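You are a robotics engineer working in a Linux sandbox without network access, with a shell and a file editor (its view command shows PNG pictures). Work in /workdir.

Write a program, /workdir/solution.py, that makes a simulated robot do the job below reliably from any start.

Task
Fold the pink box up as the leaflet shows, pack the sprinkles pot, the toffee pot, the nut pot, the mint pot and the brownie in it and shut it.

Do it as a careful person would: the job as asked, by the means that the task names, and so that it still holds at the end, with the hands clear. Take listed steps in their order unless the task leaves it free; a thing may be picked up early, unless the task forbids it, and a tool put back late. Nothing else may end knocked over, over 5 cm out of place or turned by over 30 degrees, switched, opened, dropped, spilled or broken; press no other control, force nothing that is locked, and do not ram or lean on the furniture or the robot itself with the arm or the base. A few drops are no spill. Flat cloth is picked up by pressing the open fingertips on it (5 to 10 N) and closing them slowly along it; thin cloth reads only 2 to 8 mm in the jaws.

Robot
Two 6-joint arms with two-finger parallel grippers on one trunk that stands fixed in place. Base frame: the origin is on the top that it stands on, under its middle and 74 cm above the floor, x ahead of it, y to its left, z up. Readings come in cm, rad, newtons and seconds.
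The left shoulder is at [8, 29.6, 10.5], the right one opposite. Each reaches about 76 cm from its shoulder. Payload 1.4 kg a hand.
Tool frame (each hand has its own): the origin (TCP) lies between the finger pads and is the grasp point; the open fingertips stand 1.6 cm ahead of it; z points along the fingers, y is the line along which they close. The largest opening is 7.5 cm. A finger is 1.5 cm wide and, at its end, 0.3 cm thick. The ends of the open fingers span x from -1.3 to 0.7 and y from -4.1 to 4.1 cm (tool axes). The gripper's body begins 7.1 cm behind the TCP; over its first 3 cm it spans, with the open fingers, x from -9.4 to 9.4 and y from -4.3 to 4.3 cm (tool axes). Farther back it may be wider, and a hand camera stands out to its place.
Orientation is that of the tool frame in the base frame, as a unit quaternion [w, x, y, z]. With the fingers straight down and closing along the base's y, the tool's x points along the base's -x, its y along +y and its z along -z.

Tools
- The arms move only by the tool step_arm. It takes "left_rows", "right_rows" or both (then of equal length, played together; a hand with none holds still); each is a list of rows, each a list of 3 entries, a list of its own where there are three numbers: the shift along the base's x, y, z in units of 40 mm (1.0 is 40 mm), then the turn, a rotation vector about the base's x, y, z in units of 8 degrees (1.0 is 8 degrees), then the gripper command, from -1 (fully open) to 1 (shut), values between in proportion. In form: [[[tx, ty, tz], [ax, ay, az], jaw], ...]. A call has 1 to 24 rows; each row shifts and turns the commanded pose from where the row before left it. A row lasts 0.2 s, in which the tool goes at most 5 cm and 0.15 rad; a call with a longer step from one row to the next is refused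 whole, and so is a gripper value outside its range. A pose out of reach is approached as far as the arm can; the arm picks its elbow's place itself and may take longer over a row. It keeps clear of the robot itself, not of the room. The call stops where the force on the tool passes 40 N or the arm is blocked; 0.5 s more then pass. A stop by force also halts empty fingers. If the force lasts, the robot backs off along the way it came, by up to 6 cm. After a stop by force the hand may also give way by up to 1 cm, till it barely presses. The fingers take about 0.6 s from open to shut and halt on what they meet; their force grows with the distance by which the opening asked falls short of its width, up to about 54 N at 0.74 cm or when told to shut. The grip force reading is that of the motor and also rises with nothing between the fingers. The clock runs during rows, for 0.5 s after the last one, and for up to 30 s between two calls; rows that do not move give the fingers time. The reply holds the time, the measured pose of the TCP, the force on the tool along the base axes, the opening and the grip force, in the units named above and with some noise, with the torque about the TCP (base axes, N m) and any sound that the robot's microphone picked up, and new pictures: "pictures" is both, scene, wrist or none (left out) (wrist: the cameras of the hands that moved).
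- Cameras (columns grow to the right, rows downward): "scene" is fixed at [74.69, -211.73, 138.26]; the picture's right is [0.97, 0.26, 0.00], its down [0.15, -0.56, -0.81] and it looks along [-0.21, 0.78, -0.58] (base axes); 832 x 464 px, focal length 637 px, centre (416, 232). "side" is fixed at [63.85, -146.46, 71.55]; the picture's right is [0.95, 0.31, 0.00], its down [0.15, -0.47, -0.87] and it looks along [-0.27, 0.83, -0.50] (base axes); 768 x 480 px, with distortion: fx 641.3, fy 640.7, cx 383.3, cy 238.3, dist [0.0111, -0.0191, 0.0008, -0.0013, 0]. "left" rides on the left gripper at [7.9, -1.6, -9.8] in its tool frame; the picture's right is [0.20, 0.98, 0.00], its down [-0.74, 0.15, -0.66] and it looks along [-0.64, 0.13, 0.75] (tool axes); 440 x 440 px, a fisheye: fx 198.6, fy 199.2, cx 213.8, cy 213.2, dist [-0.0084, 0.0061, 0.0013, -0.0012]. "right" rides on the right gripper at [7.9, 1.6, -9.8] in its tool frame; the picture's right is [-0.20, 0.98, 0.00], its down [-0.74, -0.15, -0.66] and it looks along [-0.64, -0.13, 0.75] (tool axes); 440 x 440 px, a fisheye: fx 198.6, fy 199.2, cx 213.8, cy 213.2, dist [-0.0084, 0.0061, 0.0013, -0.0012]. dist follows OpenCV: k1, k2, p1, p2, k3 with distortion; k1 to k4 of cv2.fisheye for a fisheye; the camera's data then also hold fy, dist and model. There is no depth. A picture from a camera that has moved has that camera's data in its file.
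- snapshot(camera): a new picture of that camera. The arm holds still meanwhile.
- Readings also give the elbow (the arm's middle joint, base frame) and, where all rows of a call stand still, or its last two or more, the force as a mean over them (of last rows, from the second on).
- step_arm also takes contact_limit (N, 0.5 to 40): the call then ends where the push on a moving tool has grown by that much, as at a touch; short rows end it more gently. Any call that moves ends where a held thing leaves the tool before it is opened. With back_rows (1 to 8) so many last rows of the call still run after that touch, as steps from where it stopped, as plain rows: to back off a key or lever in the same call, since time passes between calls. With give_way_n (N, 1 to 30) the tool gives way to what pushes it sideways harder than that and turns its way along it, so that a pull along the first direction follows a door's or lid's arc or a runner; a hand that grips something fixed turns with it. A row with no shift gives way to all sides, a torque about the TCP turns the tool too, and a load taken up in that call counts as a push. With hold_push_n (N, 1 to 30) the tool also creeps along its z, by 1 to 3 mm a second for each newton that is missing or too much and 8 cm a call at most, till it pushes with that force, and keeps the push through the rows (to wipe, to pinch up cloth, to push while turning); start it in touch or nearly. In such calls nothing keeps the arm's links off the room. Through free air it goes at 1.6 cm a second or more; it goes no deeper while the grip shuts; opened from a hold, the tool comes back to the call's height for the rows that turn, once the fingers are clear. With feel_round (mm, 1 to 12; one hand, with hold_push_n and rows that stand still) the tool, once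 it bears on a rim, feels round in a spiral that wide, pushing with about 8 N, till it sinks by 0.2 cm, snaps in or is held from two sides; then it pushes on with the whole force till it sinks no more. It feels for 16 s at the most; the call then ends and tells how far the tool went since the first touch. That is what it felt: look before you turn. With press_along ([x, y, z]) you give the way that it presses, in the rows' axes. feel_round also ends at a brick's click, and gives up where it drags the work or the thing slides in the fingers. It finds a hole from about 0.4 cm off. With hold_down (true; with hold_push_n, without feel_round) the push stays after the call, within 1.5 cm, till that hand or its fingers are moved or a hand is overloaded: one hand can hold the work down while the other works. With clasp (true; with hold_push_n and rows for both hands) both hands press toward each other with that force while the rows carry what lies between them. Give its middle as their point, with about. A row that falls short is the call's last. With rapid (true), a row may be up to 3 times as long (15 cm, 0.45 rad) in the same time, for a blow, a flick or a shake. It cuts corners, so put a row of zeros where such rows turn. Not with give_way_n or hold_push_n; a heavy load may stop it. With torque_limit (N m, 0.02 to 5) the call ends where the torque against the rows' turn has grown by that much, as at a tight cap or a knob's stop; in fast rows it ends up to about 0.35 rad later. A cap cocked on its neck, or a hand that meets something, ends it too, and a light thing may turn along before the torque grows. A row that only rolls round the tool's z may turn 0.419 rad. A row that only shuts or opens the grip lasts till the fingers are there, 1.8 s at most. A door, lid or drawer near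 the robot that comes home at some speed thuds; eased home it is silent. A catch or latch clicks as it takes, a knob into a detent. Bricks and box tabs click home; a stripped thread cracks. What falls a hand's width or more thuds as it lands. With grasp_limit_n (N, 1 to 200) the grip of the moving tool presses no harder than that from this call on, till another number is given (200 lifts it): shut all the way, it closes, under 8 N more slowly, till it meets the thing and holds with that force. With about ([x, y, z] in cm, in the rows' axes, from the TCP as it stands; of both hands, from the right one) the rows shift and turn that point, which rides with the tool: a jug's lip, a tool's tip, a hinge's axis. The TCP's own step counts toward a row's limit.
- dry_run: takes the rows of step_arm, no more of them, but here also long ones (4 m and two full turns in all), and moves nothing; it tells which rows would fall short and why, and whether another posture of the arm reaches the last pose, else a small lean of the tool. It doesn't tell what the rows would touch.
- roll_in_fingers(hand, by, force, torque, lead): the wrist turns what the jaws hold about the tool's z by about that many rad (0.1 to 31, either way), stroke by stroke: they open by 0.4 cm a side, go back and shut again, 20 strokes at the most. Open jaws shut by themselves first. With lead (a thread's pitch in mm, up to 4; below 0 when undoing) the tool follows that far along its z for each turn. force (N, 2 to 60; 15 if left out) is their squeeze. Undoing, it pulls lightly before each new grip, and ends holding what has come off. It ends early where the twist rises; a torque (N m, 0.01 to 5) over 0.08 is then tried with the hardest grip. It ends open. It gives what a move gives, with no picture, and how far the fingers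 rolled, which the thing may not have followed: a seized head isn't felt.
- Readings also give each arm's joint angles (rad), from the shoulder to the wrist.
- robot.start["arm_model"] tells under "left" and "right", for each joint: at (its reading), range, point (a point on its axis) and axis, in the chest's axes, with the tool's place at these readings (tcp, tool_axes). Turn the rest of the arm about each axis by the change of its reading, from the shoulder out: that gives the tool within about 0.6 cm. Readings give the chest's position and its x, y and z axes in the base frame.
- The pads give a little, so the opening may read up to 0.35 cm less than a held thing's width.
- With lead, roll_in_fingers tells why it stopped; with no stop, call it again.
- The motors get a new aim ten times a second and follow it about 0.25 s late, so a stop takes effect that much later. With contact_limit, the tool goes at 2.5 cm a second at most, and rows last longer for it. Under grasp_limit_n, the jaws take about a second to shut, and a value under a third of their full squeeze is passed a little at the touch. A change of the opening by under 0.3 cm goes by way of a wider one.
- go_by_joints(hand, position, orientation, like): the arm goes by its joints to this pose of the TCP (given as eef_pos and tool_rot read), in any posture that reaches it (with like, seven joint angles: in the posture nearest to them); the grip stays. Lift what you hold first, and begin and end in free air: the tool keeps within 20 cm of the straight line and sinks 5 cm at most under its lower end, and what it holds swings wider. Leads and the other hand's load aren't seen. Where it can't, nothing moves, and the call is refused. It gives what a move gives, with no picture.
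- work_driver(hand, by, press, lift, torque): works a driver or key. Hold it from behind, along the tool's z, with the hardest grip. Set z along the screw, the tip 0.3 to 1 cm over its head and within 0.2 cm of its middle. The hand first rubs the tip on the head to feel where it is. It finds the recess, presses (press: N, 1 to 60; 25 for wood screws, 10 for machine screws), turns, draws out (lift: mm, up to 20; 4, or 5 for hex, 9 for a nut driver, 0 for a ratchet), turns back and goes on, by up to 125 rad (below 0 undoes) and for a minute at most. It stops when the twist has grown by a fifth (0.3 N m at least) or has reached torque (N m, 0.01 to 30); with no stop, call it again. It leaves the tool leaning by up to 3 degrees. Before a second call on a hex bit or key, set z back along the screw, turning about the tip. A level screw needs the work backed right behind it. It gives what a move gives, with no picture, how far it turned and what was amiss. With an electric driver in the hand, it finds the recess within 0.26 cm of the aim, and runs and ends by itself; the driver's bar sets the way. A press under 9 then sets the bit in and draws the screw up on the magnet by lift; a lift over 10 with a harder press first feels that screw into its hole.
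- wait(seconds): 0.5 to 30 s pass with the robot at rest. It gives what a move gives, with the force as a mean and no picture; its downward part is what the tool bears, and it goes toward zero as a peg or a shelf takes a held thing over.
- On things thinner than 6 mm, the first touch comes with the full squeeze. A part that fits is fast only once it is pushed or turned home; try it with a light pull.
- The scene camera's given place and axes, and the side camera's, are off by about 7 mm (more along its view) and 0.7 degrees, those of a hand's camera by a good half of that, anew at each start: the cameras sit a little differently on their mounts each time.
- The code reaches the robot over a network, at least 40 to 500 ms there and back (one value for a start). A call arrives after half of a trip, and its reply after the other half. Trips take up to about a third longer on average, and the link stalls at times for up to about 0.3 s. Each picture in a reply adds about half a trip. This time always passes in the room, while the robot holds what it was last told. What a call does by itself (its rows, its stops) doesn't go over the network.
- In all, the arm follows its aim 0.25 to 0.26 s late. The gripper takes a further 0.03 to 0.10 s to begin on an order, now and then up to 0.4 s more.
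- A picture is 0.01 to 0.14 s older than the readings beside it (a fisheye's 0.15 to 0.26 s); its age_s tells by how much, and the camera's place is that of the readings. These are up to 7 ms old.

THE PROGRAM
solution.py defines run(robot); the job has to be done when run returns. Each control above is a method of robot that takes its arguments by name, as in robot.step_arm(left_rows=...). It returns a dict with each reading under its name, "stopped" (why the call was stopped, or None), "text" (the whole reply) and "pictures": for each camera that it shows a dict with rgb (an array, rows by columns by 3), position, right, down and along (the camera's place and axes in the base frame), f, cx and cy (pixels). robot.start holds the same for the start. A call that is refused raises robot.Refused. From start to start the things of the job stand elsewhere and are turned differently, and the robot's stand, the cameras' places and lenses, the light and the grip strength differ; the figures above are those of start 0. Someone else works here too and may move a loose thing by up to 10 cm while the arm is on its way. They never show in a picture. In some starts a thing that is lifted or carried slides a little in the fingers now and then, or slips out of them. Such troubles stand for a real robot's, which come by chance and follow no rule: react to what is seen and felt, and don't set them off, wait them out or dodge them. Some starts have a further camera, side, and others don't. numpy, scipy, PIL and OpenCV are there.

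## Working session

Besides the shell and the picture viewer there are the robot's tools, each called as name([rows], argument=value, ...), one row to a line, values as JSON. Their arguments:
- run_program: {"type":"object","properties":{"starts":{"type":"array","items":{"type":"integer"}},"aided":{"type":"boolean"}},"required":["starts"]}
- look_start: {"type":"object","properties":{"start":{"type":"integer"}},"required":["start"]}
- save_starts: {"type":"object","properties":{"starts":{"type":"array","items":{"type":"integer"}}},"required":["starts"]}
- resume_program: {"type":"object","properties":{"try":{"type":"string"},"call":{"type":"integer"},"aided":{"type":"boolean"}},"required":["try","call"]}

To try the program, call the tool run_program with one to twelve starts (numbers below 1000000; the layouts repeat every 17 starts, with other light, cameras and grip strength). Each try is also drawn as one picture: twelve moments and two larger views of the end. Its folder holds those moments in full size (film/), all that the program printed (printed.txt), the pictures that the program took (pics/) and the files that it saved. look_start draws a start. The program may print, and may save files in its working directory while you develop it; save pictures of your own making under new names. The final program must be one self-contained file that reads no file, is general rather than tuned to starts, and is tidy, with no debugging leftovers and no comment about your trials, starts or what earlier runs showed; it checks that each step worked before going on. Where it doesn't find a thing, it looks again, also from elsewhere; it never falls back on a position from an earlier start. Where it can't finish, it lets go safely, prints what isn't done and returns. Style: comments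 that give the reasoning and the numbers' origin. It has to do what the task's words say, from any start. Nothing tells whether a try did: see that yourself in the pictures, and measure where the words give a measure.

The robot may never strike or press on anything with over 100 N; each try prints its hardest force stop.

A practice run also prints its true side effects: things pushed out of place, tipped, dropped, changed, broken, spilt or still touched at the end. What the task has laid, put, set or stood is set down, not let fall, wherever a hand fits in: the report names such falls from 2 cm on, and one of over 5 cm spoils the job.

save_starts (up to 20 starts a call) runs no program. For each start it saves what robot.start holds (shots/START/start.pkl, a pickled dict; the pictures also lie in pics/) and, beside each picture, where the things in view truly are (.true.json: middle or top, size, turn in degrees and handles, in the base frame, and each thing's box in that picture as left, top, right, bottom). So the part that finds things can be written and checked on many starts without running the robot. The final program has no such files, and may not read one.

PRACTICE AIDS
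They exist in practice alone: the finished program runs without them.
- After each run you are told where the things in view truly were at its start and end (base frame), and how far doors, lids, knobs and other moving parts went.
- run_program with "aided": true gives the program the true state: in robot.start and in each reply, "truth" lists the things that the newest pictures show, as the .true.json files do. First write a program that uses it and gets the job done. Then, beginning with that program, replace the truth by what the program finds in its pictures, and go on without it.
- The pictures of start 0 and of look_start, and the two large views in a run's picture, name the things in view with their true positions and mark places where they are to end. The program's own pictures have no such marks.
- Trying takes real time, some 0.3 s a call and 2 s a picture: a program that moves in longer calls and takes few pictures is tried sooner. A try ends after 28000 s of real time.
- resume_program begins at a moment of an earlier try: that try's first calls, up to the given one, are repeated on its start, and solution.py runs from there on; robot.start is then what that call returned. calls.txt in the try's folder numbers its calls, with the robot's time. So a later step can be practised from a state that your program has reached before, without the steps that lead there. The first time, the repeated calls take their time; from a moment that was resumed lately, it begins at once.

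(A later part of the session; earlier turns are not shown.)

```bash
cd /workdir && ls && wc -l src/*.py dev/*.py
```

```text
b.sh
dev
log.pkl
m.png
p.sh
pics
q.sh
r.sh
runs
s.sh
shots
solution.py
src
start0
   127 src/00_head.py
   227 src/10_vision.py
   246 src/20_hand.py
   343 src/30_fold.py
    24 dev/cam.py
   181 dev/card.py
    10 dev/clear.py
    15 dev/common.py
    13 dev/dbg.py
    13 dev/e1.py
     8 dev/e10.py
    21 dev/e2.py
     6 dev/e3.py
     9 dev/e4.py
    18 dev/e5.py
    17 dev/e6.py
     9 dev/e7.py
     8 dev/e8.py
     9 dev/e9.py
    94 dev/hooks.py
    35 dev/kin.py
    21 dev/lay.py
    59 dev/lib0.py
    41 dev/mock.py
    16 dev/mont.py
    17 dev/rect.py
    31 dev/s_front.py
    35 dev/s_tilt.py
    15 dev/t1.py
    26 dev/t2.py
    12 dev/t3.py
    44 dev/t4.py
    11 dev/t5.py
    12 dev/t6.py
    12 dev/t7.py
    16 dev/t8.py
     7 dev/t9.py
    42 dev/vis.py
  1850 total
```

```bash
cd /workdir && cat src/00_head.py src/10_vision.py
```

```text
import math

import cv2
import numpy as np
from scipy.spatial.transform import Rotation

X, Y, Z = np.eye(3)


class GiveUp(Exception):
    """A step cannot be done; the text says which."""


class Stopped(Exception):
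    """A move has not got to its end."""


def unit(v):
    v = np.asarray(v, float)
    return v / np.linalg.norm(v)


def exp(v):
    """Rotation matrix of a rotation vector in radians."""
    return cv2.Rodrigues(np.asarray(v, float))[0]


def log(R):
    return Rotation.from_matrix(R).as_rotvec()


def rot(axis, degrees):
    return exp(unit(axis) * math.radians(degrees))


def frame(z, x):
    """Tool axes with the fingers along z and the camera as near to x as can be."""
    z = unit(z)
    x = unit(x - z * (x @ z))
    return np.stack([x, np.cross(z, x), z], 1)


def heading(degrees):
    return np.array([math.cos(math.radians(degrees)), math.sin(math.radians(degrees)), 0.0])


def bearing(v):
    return math.degrees(math.atan2(v[1], v[0]))


def wrap(degrees, period=360):
    return (degrees + period / 2) % period - period / 2


# ---------------------------------------------------------------- the arm's geometry
# Lengths and ranges are those of robot.start["arm_model"] for the right arm.
# The left arm is its mirror image and is worked in a mirrored world.
SHOULDER = np.array([6.0, -30.0, 10.5])
UPPER_ARM, FOREARM, FOREARM_BEND, WRIST_LINK = 26.4, 25.224, 0.2402, 7.4
WRIST_TO_TCP = np.array([4.4, 0.0, 16.62])
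JOINT_LOW = np.array([-2.583, -1.536, FOREARM_BEND, -1.536, 0.035, -2.059])
JOINT_HIGH = np.array([3.019, 2.059, 3.054, 1.536, 3.107, 2.059])


def joints(p, R):
    """Joint angles for a tool pose, with each joint's axis and a point on it."""
    wrist = p - R @ WRIST_TO_TCP
    w = wrist - SHOULDER
    q1 = math.atan2(w[1], w[0])
    out, side = np.array([math.cos(q1), math.sin(q1), 0]), np.array([-math.sin(q1), math.cos(q1), 0])
    z = R[:, 2]
    pitch = math.atan2(z @ out, z[2]) % (2 * math.pi)
    link = math.sin(pitch) * out + math.cos(pitch) * Z
    u, v = (w - WRIST_LINK * link) @ out - 2, (w - WRIST_LINK * link)[2]
    cos_elbow = (u * u + v * v - UPPER_ARM ** 2 - FOREARM ** 2) / (2 * UPPER_ARM * FOREARM)
    elbow = math.acos(min(1, max(-1, cos_elbow)))
    q2 = math.atan2(u, v) - math.atan2(FOREARM * math.sin(elbow), UPPER_ARM + FOREARM * math.cos(elbow))
    q3 = elbow + FOREARM_BEND
    x0 = math.cos(pitch) * out - math.sin(pitch) * Z
    y0 = np.cross(z, x0)
    q = np.array([q1, q2, q3, pitch - q2 - q3, math.acos(min(1, max(-1, z @ side))),
                  math.atan2(R[:, 0] @ y0, R[:, 0] @ x0)])
    p2 = SHOULDER + 2 * out
    p3 = p2 + UPPER_ARM * (math.sin(q2) * out + math.cos(q2) * Z)
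    return q, np.array([Z, side, side, side, x0, z]), np.array([SHOULDER, p2, p3, wrist - WRIST_LINK * link, wrist, wrist])


def forward(q):
    """The tool pose for these joint angles."""
    out, side = heading(math.degrees(q[0])), heading(math.degrees(q[0]) + 90)
    def along(angle): return math.sin(angle) * out + math.cos(angle) * Z
    pitch = q[1] + q[2] + q[3]
    wrist = SHOULDER + 2 * out + UPPER_ARM * along(q[1]) + FOREARM * along(q[1] + q[2] - FOREARM_BEND) + WRIST_LINK * along(pitch)
    z = math.sin(q[4]) * along(pitch) + math.cos(q[4]) * side
    R = exp(q[5] * z) @ frame(z, along(pitch + math.pi / 2))
    return wrist + R @ WRIST_TO_TCP, R


def outward(p):
    """The level direction from the shoulder to this point."""
    return unit((p - SHOULDER) * [1, 1, 0])


def foot_room(p, R):
    """How far the hand's camera is from the axis of the arm's first joint."""
    return math.hypot(*(p + R @ [7.9, 1.6, -9.8] - SHOULDER)[:2])


def margin(p, R):
    """How far (rad) the nearest joint is from its stop, or the hand's camera from the arm's own foot (15 cm count as 1)."""
    q = joints(p, R)[0]
    return min((q - JOINT_LOW).min(), (JOINT_HIGH - q).min(), (foot_room(p, R) - 9.5) / 15)



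# N cm per rad, measured by pressing a fingertip on the table.
STIFFNESS = np.array([200.0, 300, 350, 18, 17, 8]) * 100


def loaded(p, R, force, point):
    """The pose to ask for, so that the soft joints stand at (p, R) while the tool presses with this force at this point."""
    _, axes, at = joints(p, R)
    give = np.cross(axes, point - at) @ force / STIFFNESS
    for j in range(5, -1, -1):
        H = exp(give[j] * axes[j])
        p, R = at[j] + H @ (p - at[j]), H @ R
    return p, R
# ---------------------------------------------------------------- cameras
class Camera:
    """A picture with its lens; R (columns: right, down, along) and p place it."""
    def __init__(s, pic):
        s.rgb = pic['rgb']; s.pic = pic
        s.p = np.array(pic['position'], float)
        u, _, vt = np.linalg.svd(np.stack([pic['right'], pic['down'], pic['along']], 1).astype(float))
        s.R = u @ vt
        s.f = np.array([pic['f'], pic.get('fy', pic['f'])]); s.c = np.array([pic['cx'], pic['cy']])
        s.model = pic.get('model'); s.k = pic.get('dist')
    def lens(s, Q):
        x, y, z = Q[..., 0], Q[..., 1], Q[..., 2]
        if s.model == 'fisheye':
            r = np.hypot(x, y) + 1e-9; t = np.arctan2(r, z); k = s.k; t2 = np.minimum(t * t, 2.0)
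            g = t * (1 + t2 * (k[0] + t2 * (k[1] + t2 * (k[2] + t2 * k[3])))) / r
            a, b = x * g, y * g
        else:
            z = np.maximum(z, 1e-3); a, b = x / z, y / z
            if s.model == 'radial':
                k1, k2, p1, p2, k3 = s.k; r2 = np.minimum(a * a + b * b, 1.5); g = 1 + r2 * (k1 + r2 * (k2 + r2 * k3))
                a, b = a * g + 2 * p1 * a * b + p2 * (r2 + 2 * a * a), b * g + p1 * (r2 + 2 * b * b) + 2 * p2 * a * b
        return np.stack([a, b], -1) * s.f + s.c
    def project(s, P): return s.lens((np.asarray(P, float) - s.p) @ s.R)
    def local_rays(s, uv):
        want = (np.asarray(uv, float) - s.c) / s.f; ab = want.copy()
        for _ in range(6):
            if s.model == 'fisheye':
                t = np.linalg.norm(ab, axis=-1, keepdims=True) + 1e-9
                Q = np.concatenate([ab / t * np.sin(t), np.cos(t)], -1)
            else:
                Q = np.concatenate([ab, np.ones_like(ab[..., :1])], -1)
            ab += want - (s.lens(Q) - s.c) / s.f
        return Q / np.linalg.norm(Q, axis=-1, keepdims=True)
    def rays(s, uv): return s.local_rays(uv) @ s.R.T
    def on_plane(s, uv, z):
        d = s.rays(uv); return s.p + d * ((z - s.p[2]) / d[..., 2:3])
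def sample(img, uv):
    uv = np.asarray(uv, np.float32); sh = uv.shape[:-1]; uv = uv.reshape(-1, 2)
    n = len(uv); pad = -n % 256
    m = np.vstack([uv, np.zeros((pad, 2), np.float32)]).reshape(-1, 256, 2)
    out = cv2.remap(img, m[..., 0], m[..., 1], cv2.INTER_LINEAR, borderMode=cv2.BORDER_REPLICATE)
    return out.reshape(n + pad, -1)[:n].reshape(sh + img.shape[2:])
# ---------------------------------------------------------------- the blank
# Box frame: origin on the table under the middle of the base, +y toward the lid, z up.
CARD = 0.3
def make_panels():
    """name -> (parent, point on the crease, direction from the crease to the free edge, outline)."""
    def both(half): return half + [(-x, y) for x, y in half[::-1]]
    P = {'base': (None, None, None, both([(8.65, -9.15), (8.65, 9.15)])),
         'front': ('base', (0, -9.15), (0, -1), both([(8.65, -14.27), (8.65, -9.15)])),
         'top': ('front', (0, -14.27), (0, -1), both([(8.3, -14.94), (8.35, -14.27)])),
         'inner': ('top', (0, -14.94), (0, -1), both([(3.05, -19.8), (3.1, -20.1), (6.3, -20.1), (6.35, -19.8), (8.05, -19.8), (8.3, -14.94)])),
         'back': ('base', (0, 9.15), (0, 1), both([(8.65, 9.15), (8.65, 14.28)])),
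         'lid': ('back', (0, 14.28), (0, 1), both([(8.25, 14.28), (8.25, 31.6)])),
         'flap': ('lid', (0, 31.6), (0, 1), both([(7.75, 31.6), (7.0, 35.8)]))}
    for s, n in ((-1, 'L'), (1, 'R')):
        def m(points): return [(s * x, y) for x, y in points]
        P['side' + n] = ('base', (s * 8.65, 0), (s, 0), m([(8.65, -8.8), (13.8, -8.8), (13.8, 8.8), (8.65, 8.8)]))
        for e, w in ((-1, 'earF'), (1, 'earB')):
            P[w + n] = ('side' + n, (0, e * 8.8), (0, e), m([(9.05, e * 8.8), (13.6, e * 8.8), (13.6, e * 12.75), (12.65, e * 14.72), (9.05, e * 14.72)]))
        P['wing' + n] = ('lid', (s * 8.25, 0), (s, 0), m([(8.25, 14.85), (9.0, 15.0), (10.0, 15.65), (10.8, 16.5), (11.8, 18.0), (12.6, 19.6), (12.6, 29.3), (8.25, 31.0)]))
    return P
PANELS = make_panels()
NAMES = list(PANELS)
CREASES = NAMES[1:]
SLOTS = [[(s * 2.92, -8.73), (s * 6.53, -8.73), (s * 6.53, -8.28), (s * 2.92, -8.28)] for s in (-1, 1)]
GRID, CORNER = 20, np.array([-15.0, -21.0])
def make_map():
    ids = np.full((58 * GRID, 30 * GRID), -1, np.int16)
    for i, poly in [(i, PANELS[n][3]) for i, n in enumerate(NAMES)] + [(-1, q) for q in SLOTS]:
        cv2.fillPoly(ids, [np.round((np.array(poly) - CORNER) * GRID).astype(np.int32)], i)
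    return ids
ID_MAP = make_map()
def panel_at(xy):
    ij = np.round(np.clip((np.asarray(xy) - CORNER) * GRID, 0, np.array(ID_MAP.shape[::-1]) - 1)).astype(int)
    return ID_MAP[ij[..., 1], ij[..., 0]]
def make_edges(step=0.45):
    """Points along every outline: panel, place, outward normal, kind (0 cut, 1 crease, 2 slit)."""
    out = []
    for i, poly, hole in [(i, PANELS[n][3], False) for i, n in enumerate(NAMES)] + [(0, q, True) for q in SLOTS]:
        poly = np.array(poly, float); nxt = np.roll(poly, -1, 0)
        turn = np.sign(np.sum(poly[:, 0] * nxt[:, 1] - poly[:, 1] * nxt[:, 0])) * (-1 if hole else 1)
        for a, b in zip(poly, nxt):
            L = np.linalg.norm(b - a)
            if L < 0.4: continue
            n = turn * np.array([b[1] - a[1], a[0] - b[0]]) / L; k = max(1, int(L / step))
            for t in (np.arange(k) + 0.5) / k:
                q = a + (b - a) * t; j = panel_at(q + 0.1 * n)
                if j >= 0:
                    if PANELS[NAMES[j]][0] == NAMES[i] and 'top' not in (NAMES[i], NAMES[j]): out.append([i, *q, *n, 1])
                else: out.append([i, *q, *n, 0])
    out = np.array(out)
    return out[:, 0].astype(int), out[:, 1:3], out[:, 3:5], out[:, 5].astype(int)
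E_PANEL, E_XY, E_NORMAL, E_KIND = make_edges()
def axis_of(name):
    _, at, out, _ = PANELS[name]
    return np.array([*at, CARD / 2]), np.array([out[1], -out[0], 0.0])
def placements(angles):
    """Rotation and shift of each panel (flat place -> box frame) for these crease angles in degrees."""
    Rs, ts = [np.eye(3)], [np.zeros(3)]
    for name in NAMES[1:]:
        k = NAMES.index(PANELS[name][0]); at, ax = axis_of(name); H = rot(ax, angles.get(name, 0.0))
        Rs.append(Rs[k] @ H); ts.append(Rs[k] @ (at - H @ at) + ts[k])
    return np.array(Rs), np.array(ts)
def first_hit(Rs, ts, eye, d):
    """Distance along the rays d to the nearest card face, and its panel (-1: none)."""
    o = np.einsum('kji,kj->ki', Rs, eye - ts); dl = np.einsum('kji,nj->kni', Rs, d)
    dz = np.where(np.abs(dl[..., 2]) < 1e-6, 1e-6, dl[..., 2]); best = np.full(dz.shape, np.inf)
    for face in (0.0, CARD / 2, CARD):
        t = (face - o[:, 2:3]) / dz
        hit = (t > 0) & (panel_at(o[:, None, :2] + t[..., None] * dl[..., :2]) == np.arange(len(Rs))[:, None])
        best = np.where(hit, np.minimum(best, t), best)
    t = best.min(0)
    return t, np.where(np.isfinite(t), best.argmin(0), -1)
def descendants(name):
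    out = [name]
    for n in NAMES:
        if PANELS[n][0] in out: out.append(n)
    return [NAMES.index(n) for n in out]
class View(Camera):
    def __init__(s, pic):
        super().__init__(pic)
        im = s.rgb.astype(np.float32); h, w = im.shape[:2]
        s.light = cv2.GaussianBlur(im.mean(2), (0, 0), 0.7)
        s.pink = cv2.GaussianBlur(im[..., 0] + im[..., 2] - 2 * im[..., 1], (0, 0), 0.8)
        s.open = np.zeros((h, w), np.uint8)
        if s.model == 'fisheye': cv2.circle(s.open, tuple(np.round(s.c).astype(int)), 214, 1, -1)
        else: s.open[:] = 1
        s.open[:2] = s.open[-2:] = 0; s.open[:, :2] = s.open[:, -2:] = 0
        s.open = s.open.astype(np.float32)
    def block(s, polygons):
        for poly in polygons: cv2.fillPoly(s.open, [np.round(poly).astype(np.int32)], 0)
def edge_points(view, R, p, angles):
    """The model's edges as the camera (R, p in the box frame) would see them."""
    Rs, ts = placements(angles); Rk, tk = Rs[E_PANEL], ts[E_PANEL]
    eye = np.einsum('nji,nj->ni', Rk, p - tk); above = eye[:, 2] > CARD / 2
    # Where a cut along the flutes shows, the pink ends at the far face of the card; a cut across them is not pink.
    facing = (np.sum((eye[:, :2] - E_XY) * E_NORMAL, 1) > 0) & (E_KIND == 0) & (np.abs(E_NORMAL[:, 0]) < 0.7)
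    flat = np.column_stack([E_XY, np.where(above ^ facing, CARD, 0.0)])
    P = np.einsum('nij,nj->ni', Rk, flat) + tk
    along = np.einsum('nij,nj->ni', Rk[:, :, :2], E_NORMAL[:, ::-1] * [-1, 1])
    mid = np.einsum('nij,nj->ni', Rk, np.column_stack([E_XY - 0.3 * E_NORMAL, np.full(len(P), CARD / 2)])) + tk
    uv = view.lens((P - p) @ R); tang = view.lens((P + 0.1 * along - p) @ R) - uv
    size = np.linalg.norm(tang, axis=1) + 1e-9
    n = tang[:, ::-1] * [-1, 1] / size[:, None]
    n *= np.where(np.sum(n * (view.lens((mid - p) @ R) - uv), 1) > 0, -1, 1)[:, None]
    dist = np.linalg.norm(P - p, axis=1)
    seen = (sample(view.open, uv) > 0.99) & (((P - p) @ R)[:, 2] > 0.2 * dist) & (size > 0.12)
    k = np.flatnonzero(seen)
    near, who = first_hit(Rs, ts, p, view.local_rays(uv[k] - 1.0 * n[k]) @ R.T)
    far, behind = first_hit(Rs, ts, p, view.local_rays(uv[k] + 1.5 * n[k]) @ R.T)
    ok = (who == E_PANEL[k]) & ((E_KIND[k] == 1) | (far > dist[k] + 0.2))
    k, behind = k[ok], behind[ok]
    return dict(k=k, P=P[k], uv=uv[k], n=n[k], behind=behind, Rs=Rs, ts=ts, dist=dist[k])
def search(view, e, reach, fine):
    """Offset along each normal to the best edge in the picture, and its weight."""
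    step = 0.5 if reach < 6 else 1.0; s = np.arange(-reach - 3, reach + 3 + 1e-6, step); m = int(round(3 / step))
    uv = e['uv'][:, None] + s[None, :, None] * e['n'][:, None]
    pink, light, free = sample(view.pink, uv), sample(view.light, uv), sample(view.open, uv)
    def at(a, d): d = int(round(d / step)); return a[:, m + d:a.shape[1] - m + d]
    free = np.minimum(at(free, -2), at(free, 2)) > 0.99
    inside = at(light, -2) + 8
    kind = E_KIND[e['k']]; cut = (kind == 0) & (e['behind'] < 0)
    score = np.zeros_like(inside)
    score[cut] = ((at(pink, -1) - at(pink, 1)) / np.maximum(at(pink, -3), 15) * (at(pink, -2) / inside > 0.18) * (at(pink, 3) < 0.7 * at(pink, -3)))[cut] / 0.5
    if fine:
        both = (at(pink, -2) / inside > 0.18) & (at(pink, 2) / (at(light, 2) + 8) > 0.18)
        crease = kind == 1; over = (kind == 0) & ~cut
        score[crease] = ((at(light, -3) + at(light, 3) - 2 * at(light, 0)) / inside * both)[crease] / 0.12
        score[over] = (np.abs(at(light, -1) - at(light, 1)) / inside * both)[over] / 0.08
    score *= free; off = s[m:len(s) - m]
    i = np.argmax(np.minimum(score, 1.5) * (1 - 0.3 * (off / reach) ** 2) + 0.01 * score, 1); row = np.arange(len(i))
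    i = np.clip(i, 1, len(off) - 2)
    for _ in range(3): i = np.clip(i + (score[row, i + 1] > score[row, i]) - (score[row, i - 1] > score[row, i]), 1, len(off) - 2)
    a, b, c = score[row, i - 1], score[row, i], score[row, i + 1]
    good = (b > 0.4) & (b >= a) & (b >= c)
    return off[i] + step * 0.5 * (a - c) / np.minimum(a - 2 * b + c, -1e-6) * good, np.where(good, np.minimum(b, 1), 0) * np.where(cut, 1, 0.6)
def fit_card(view, R, p, cov, angles, reaches):
    """Camera pose in the box frame and crease angles that lay the model on the picture; cov is their spread beforehand."""
    angles = dict(angles); names = CREASES; x = np.zeros(6 + len(names)); prior = np.linalg.inv(cov)
    for reach in reaches:
        e = edge_points(view, R, p, angles)
        if len(e['k']) < 8: return None
        d, w = search(view, e, reach, reach < 6)
        Q = (e['P'] - p) @ R
        G = np.stack([np.sum((view.lens(Q + 0.01 * a) - e['uv']) * e['n'], 1) / 0.01 for a in np.eye(3)], 1) @ R.T
        cols = [np.cross(G, e['P'] - p), -G]
        for n in names:
            k = NAMES.index(n); at, ax = axis_of(n)
            move = np.cross(e['Rs'][k] @ ax, e['P'] - e['Rs'][k] @ at - e['ts'][k])
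            cols.append((np.sum(G * move, 1) * np.isin(E_PANEL[e['k']], descendants(n)))[:, None])
        J = np.hstack(cols); dx = np.zeros(len(x)); noise = max(reach / 8, 0.5)
        for wide in (6, 3, 2, 1.5, 1.2, 1.2):
            W = w / (1 + ((d - J @ dx) / (noise * wide)) ** 2) ** 2 / (2 * noise) ** 2
            A = J.T @ (J * W[:, None]) + prior
            dx = np.linalg.solve(A, J.T @ (W * d) - prior @ x)
        x += dx; R = exp(dx[:3]) @ R; p = p + dx[3:6]
        for n, a in zip(names, dx[6:]): angles[n] = angles.get(n, 0.0) + math.degrees(a)
    res = d - J @ dx; hit = (w > 0) & (np.abs(res) < 1.2)
    # An outline against the table nearly always shows; a crease or an edge against other card often does not.
    plain = (E_KIND[e['k']] == 0) & (e['behind'] < 0)
    score = np.where(plain, np.where(hit, 1.0, -1.0), np.where(hit, 0.6, -0.25)).sum()
    return dict(R=R, p=p, angles=angles, e=e, res=res, hit=hit, plain=plain, score=score, cov=np.linalg.inv(A), x=x)
def hand_outline(opening, view, tool_R, tool_p, grow=0.45):
    """Picture polygons that the hand itself covers."""
    out = []
    def px(P): return view.project(np.array(P, float) @ tool_R.T + tool_p)
    for s in (-1, 1):
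        h = opening / 2; pts = []
        for z, x0, x1, t in ((1.6 + grow, -1.3, 0.7, 0.3), (-1, -2.8, 1.0, 1.2), (-4, -5, 1.4, 2.2), (-7, -6, 1.8, 3.2)):
            pts += [(x, s * y, z) for x in (x0 - grow, x1 + grow) for y in (h - grow, h + t + grow)]
        out.append(cv2.convexHull(px(pts).astype(np.float32))[:, 0])
    out.append(np.array([(110, 285), (335, 275), (335, 350), (300, 440), (170, 440), (110, 345)]) - [214, 213] + view.c)
    return out
APEX = np.array([0.6, 0.15, 1.6])
def find_apex(view, guess):
    """The topmost point of the dark finger near this pixel, or None if the ground behind it is dark too."""
    k = 4; us, vs = np.meshgrid(np.arange(-22, 22, 1 / k), np.arange(-18, 26, 1 / k))
    patch = sample(view.light, np.stack([us, vs], -1) + guess)
    dark = np.percentile(patch[-10 * k:], 12); bright = np.percentile(patch[:8 * k], 40)
    if bright < 1.7 * dark + 10: return None
    n, label, stats, _ = cv2.connectedComponentsWithStats((patch < 0.6 * dark + 0.4 * bright).astype(np.uint8))
    if n < 2: return None
    rows, cols = np.nonzero(label == 1 + np.argmax(stats[1:, 4]))
    top = rows < rows.min() + 2 * k
    if rows.min() == 0 or np.ptp(cols[top]) > 7 * k or np.ptp(cols[rows < rows.min() + 8 * k]) > 13 * k: return None
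    return guess + [us[0, 0] + cols[top].mean() / k, vs[0, 0] + rows.min() / k]
```

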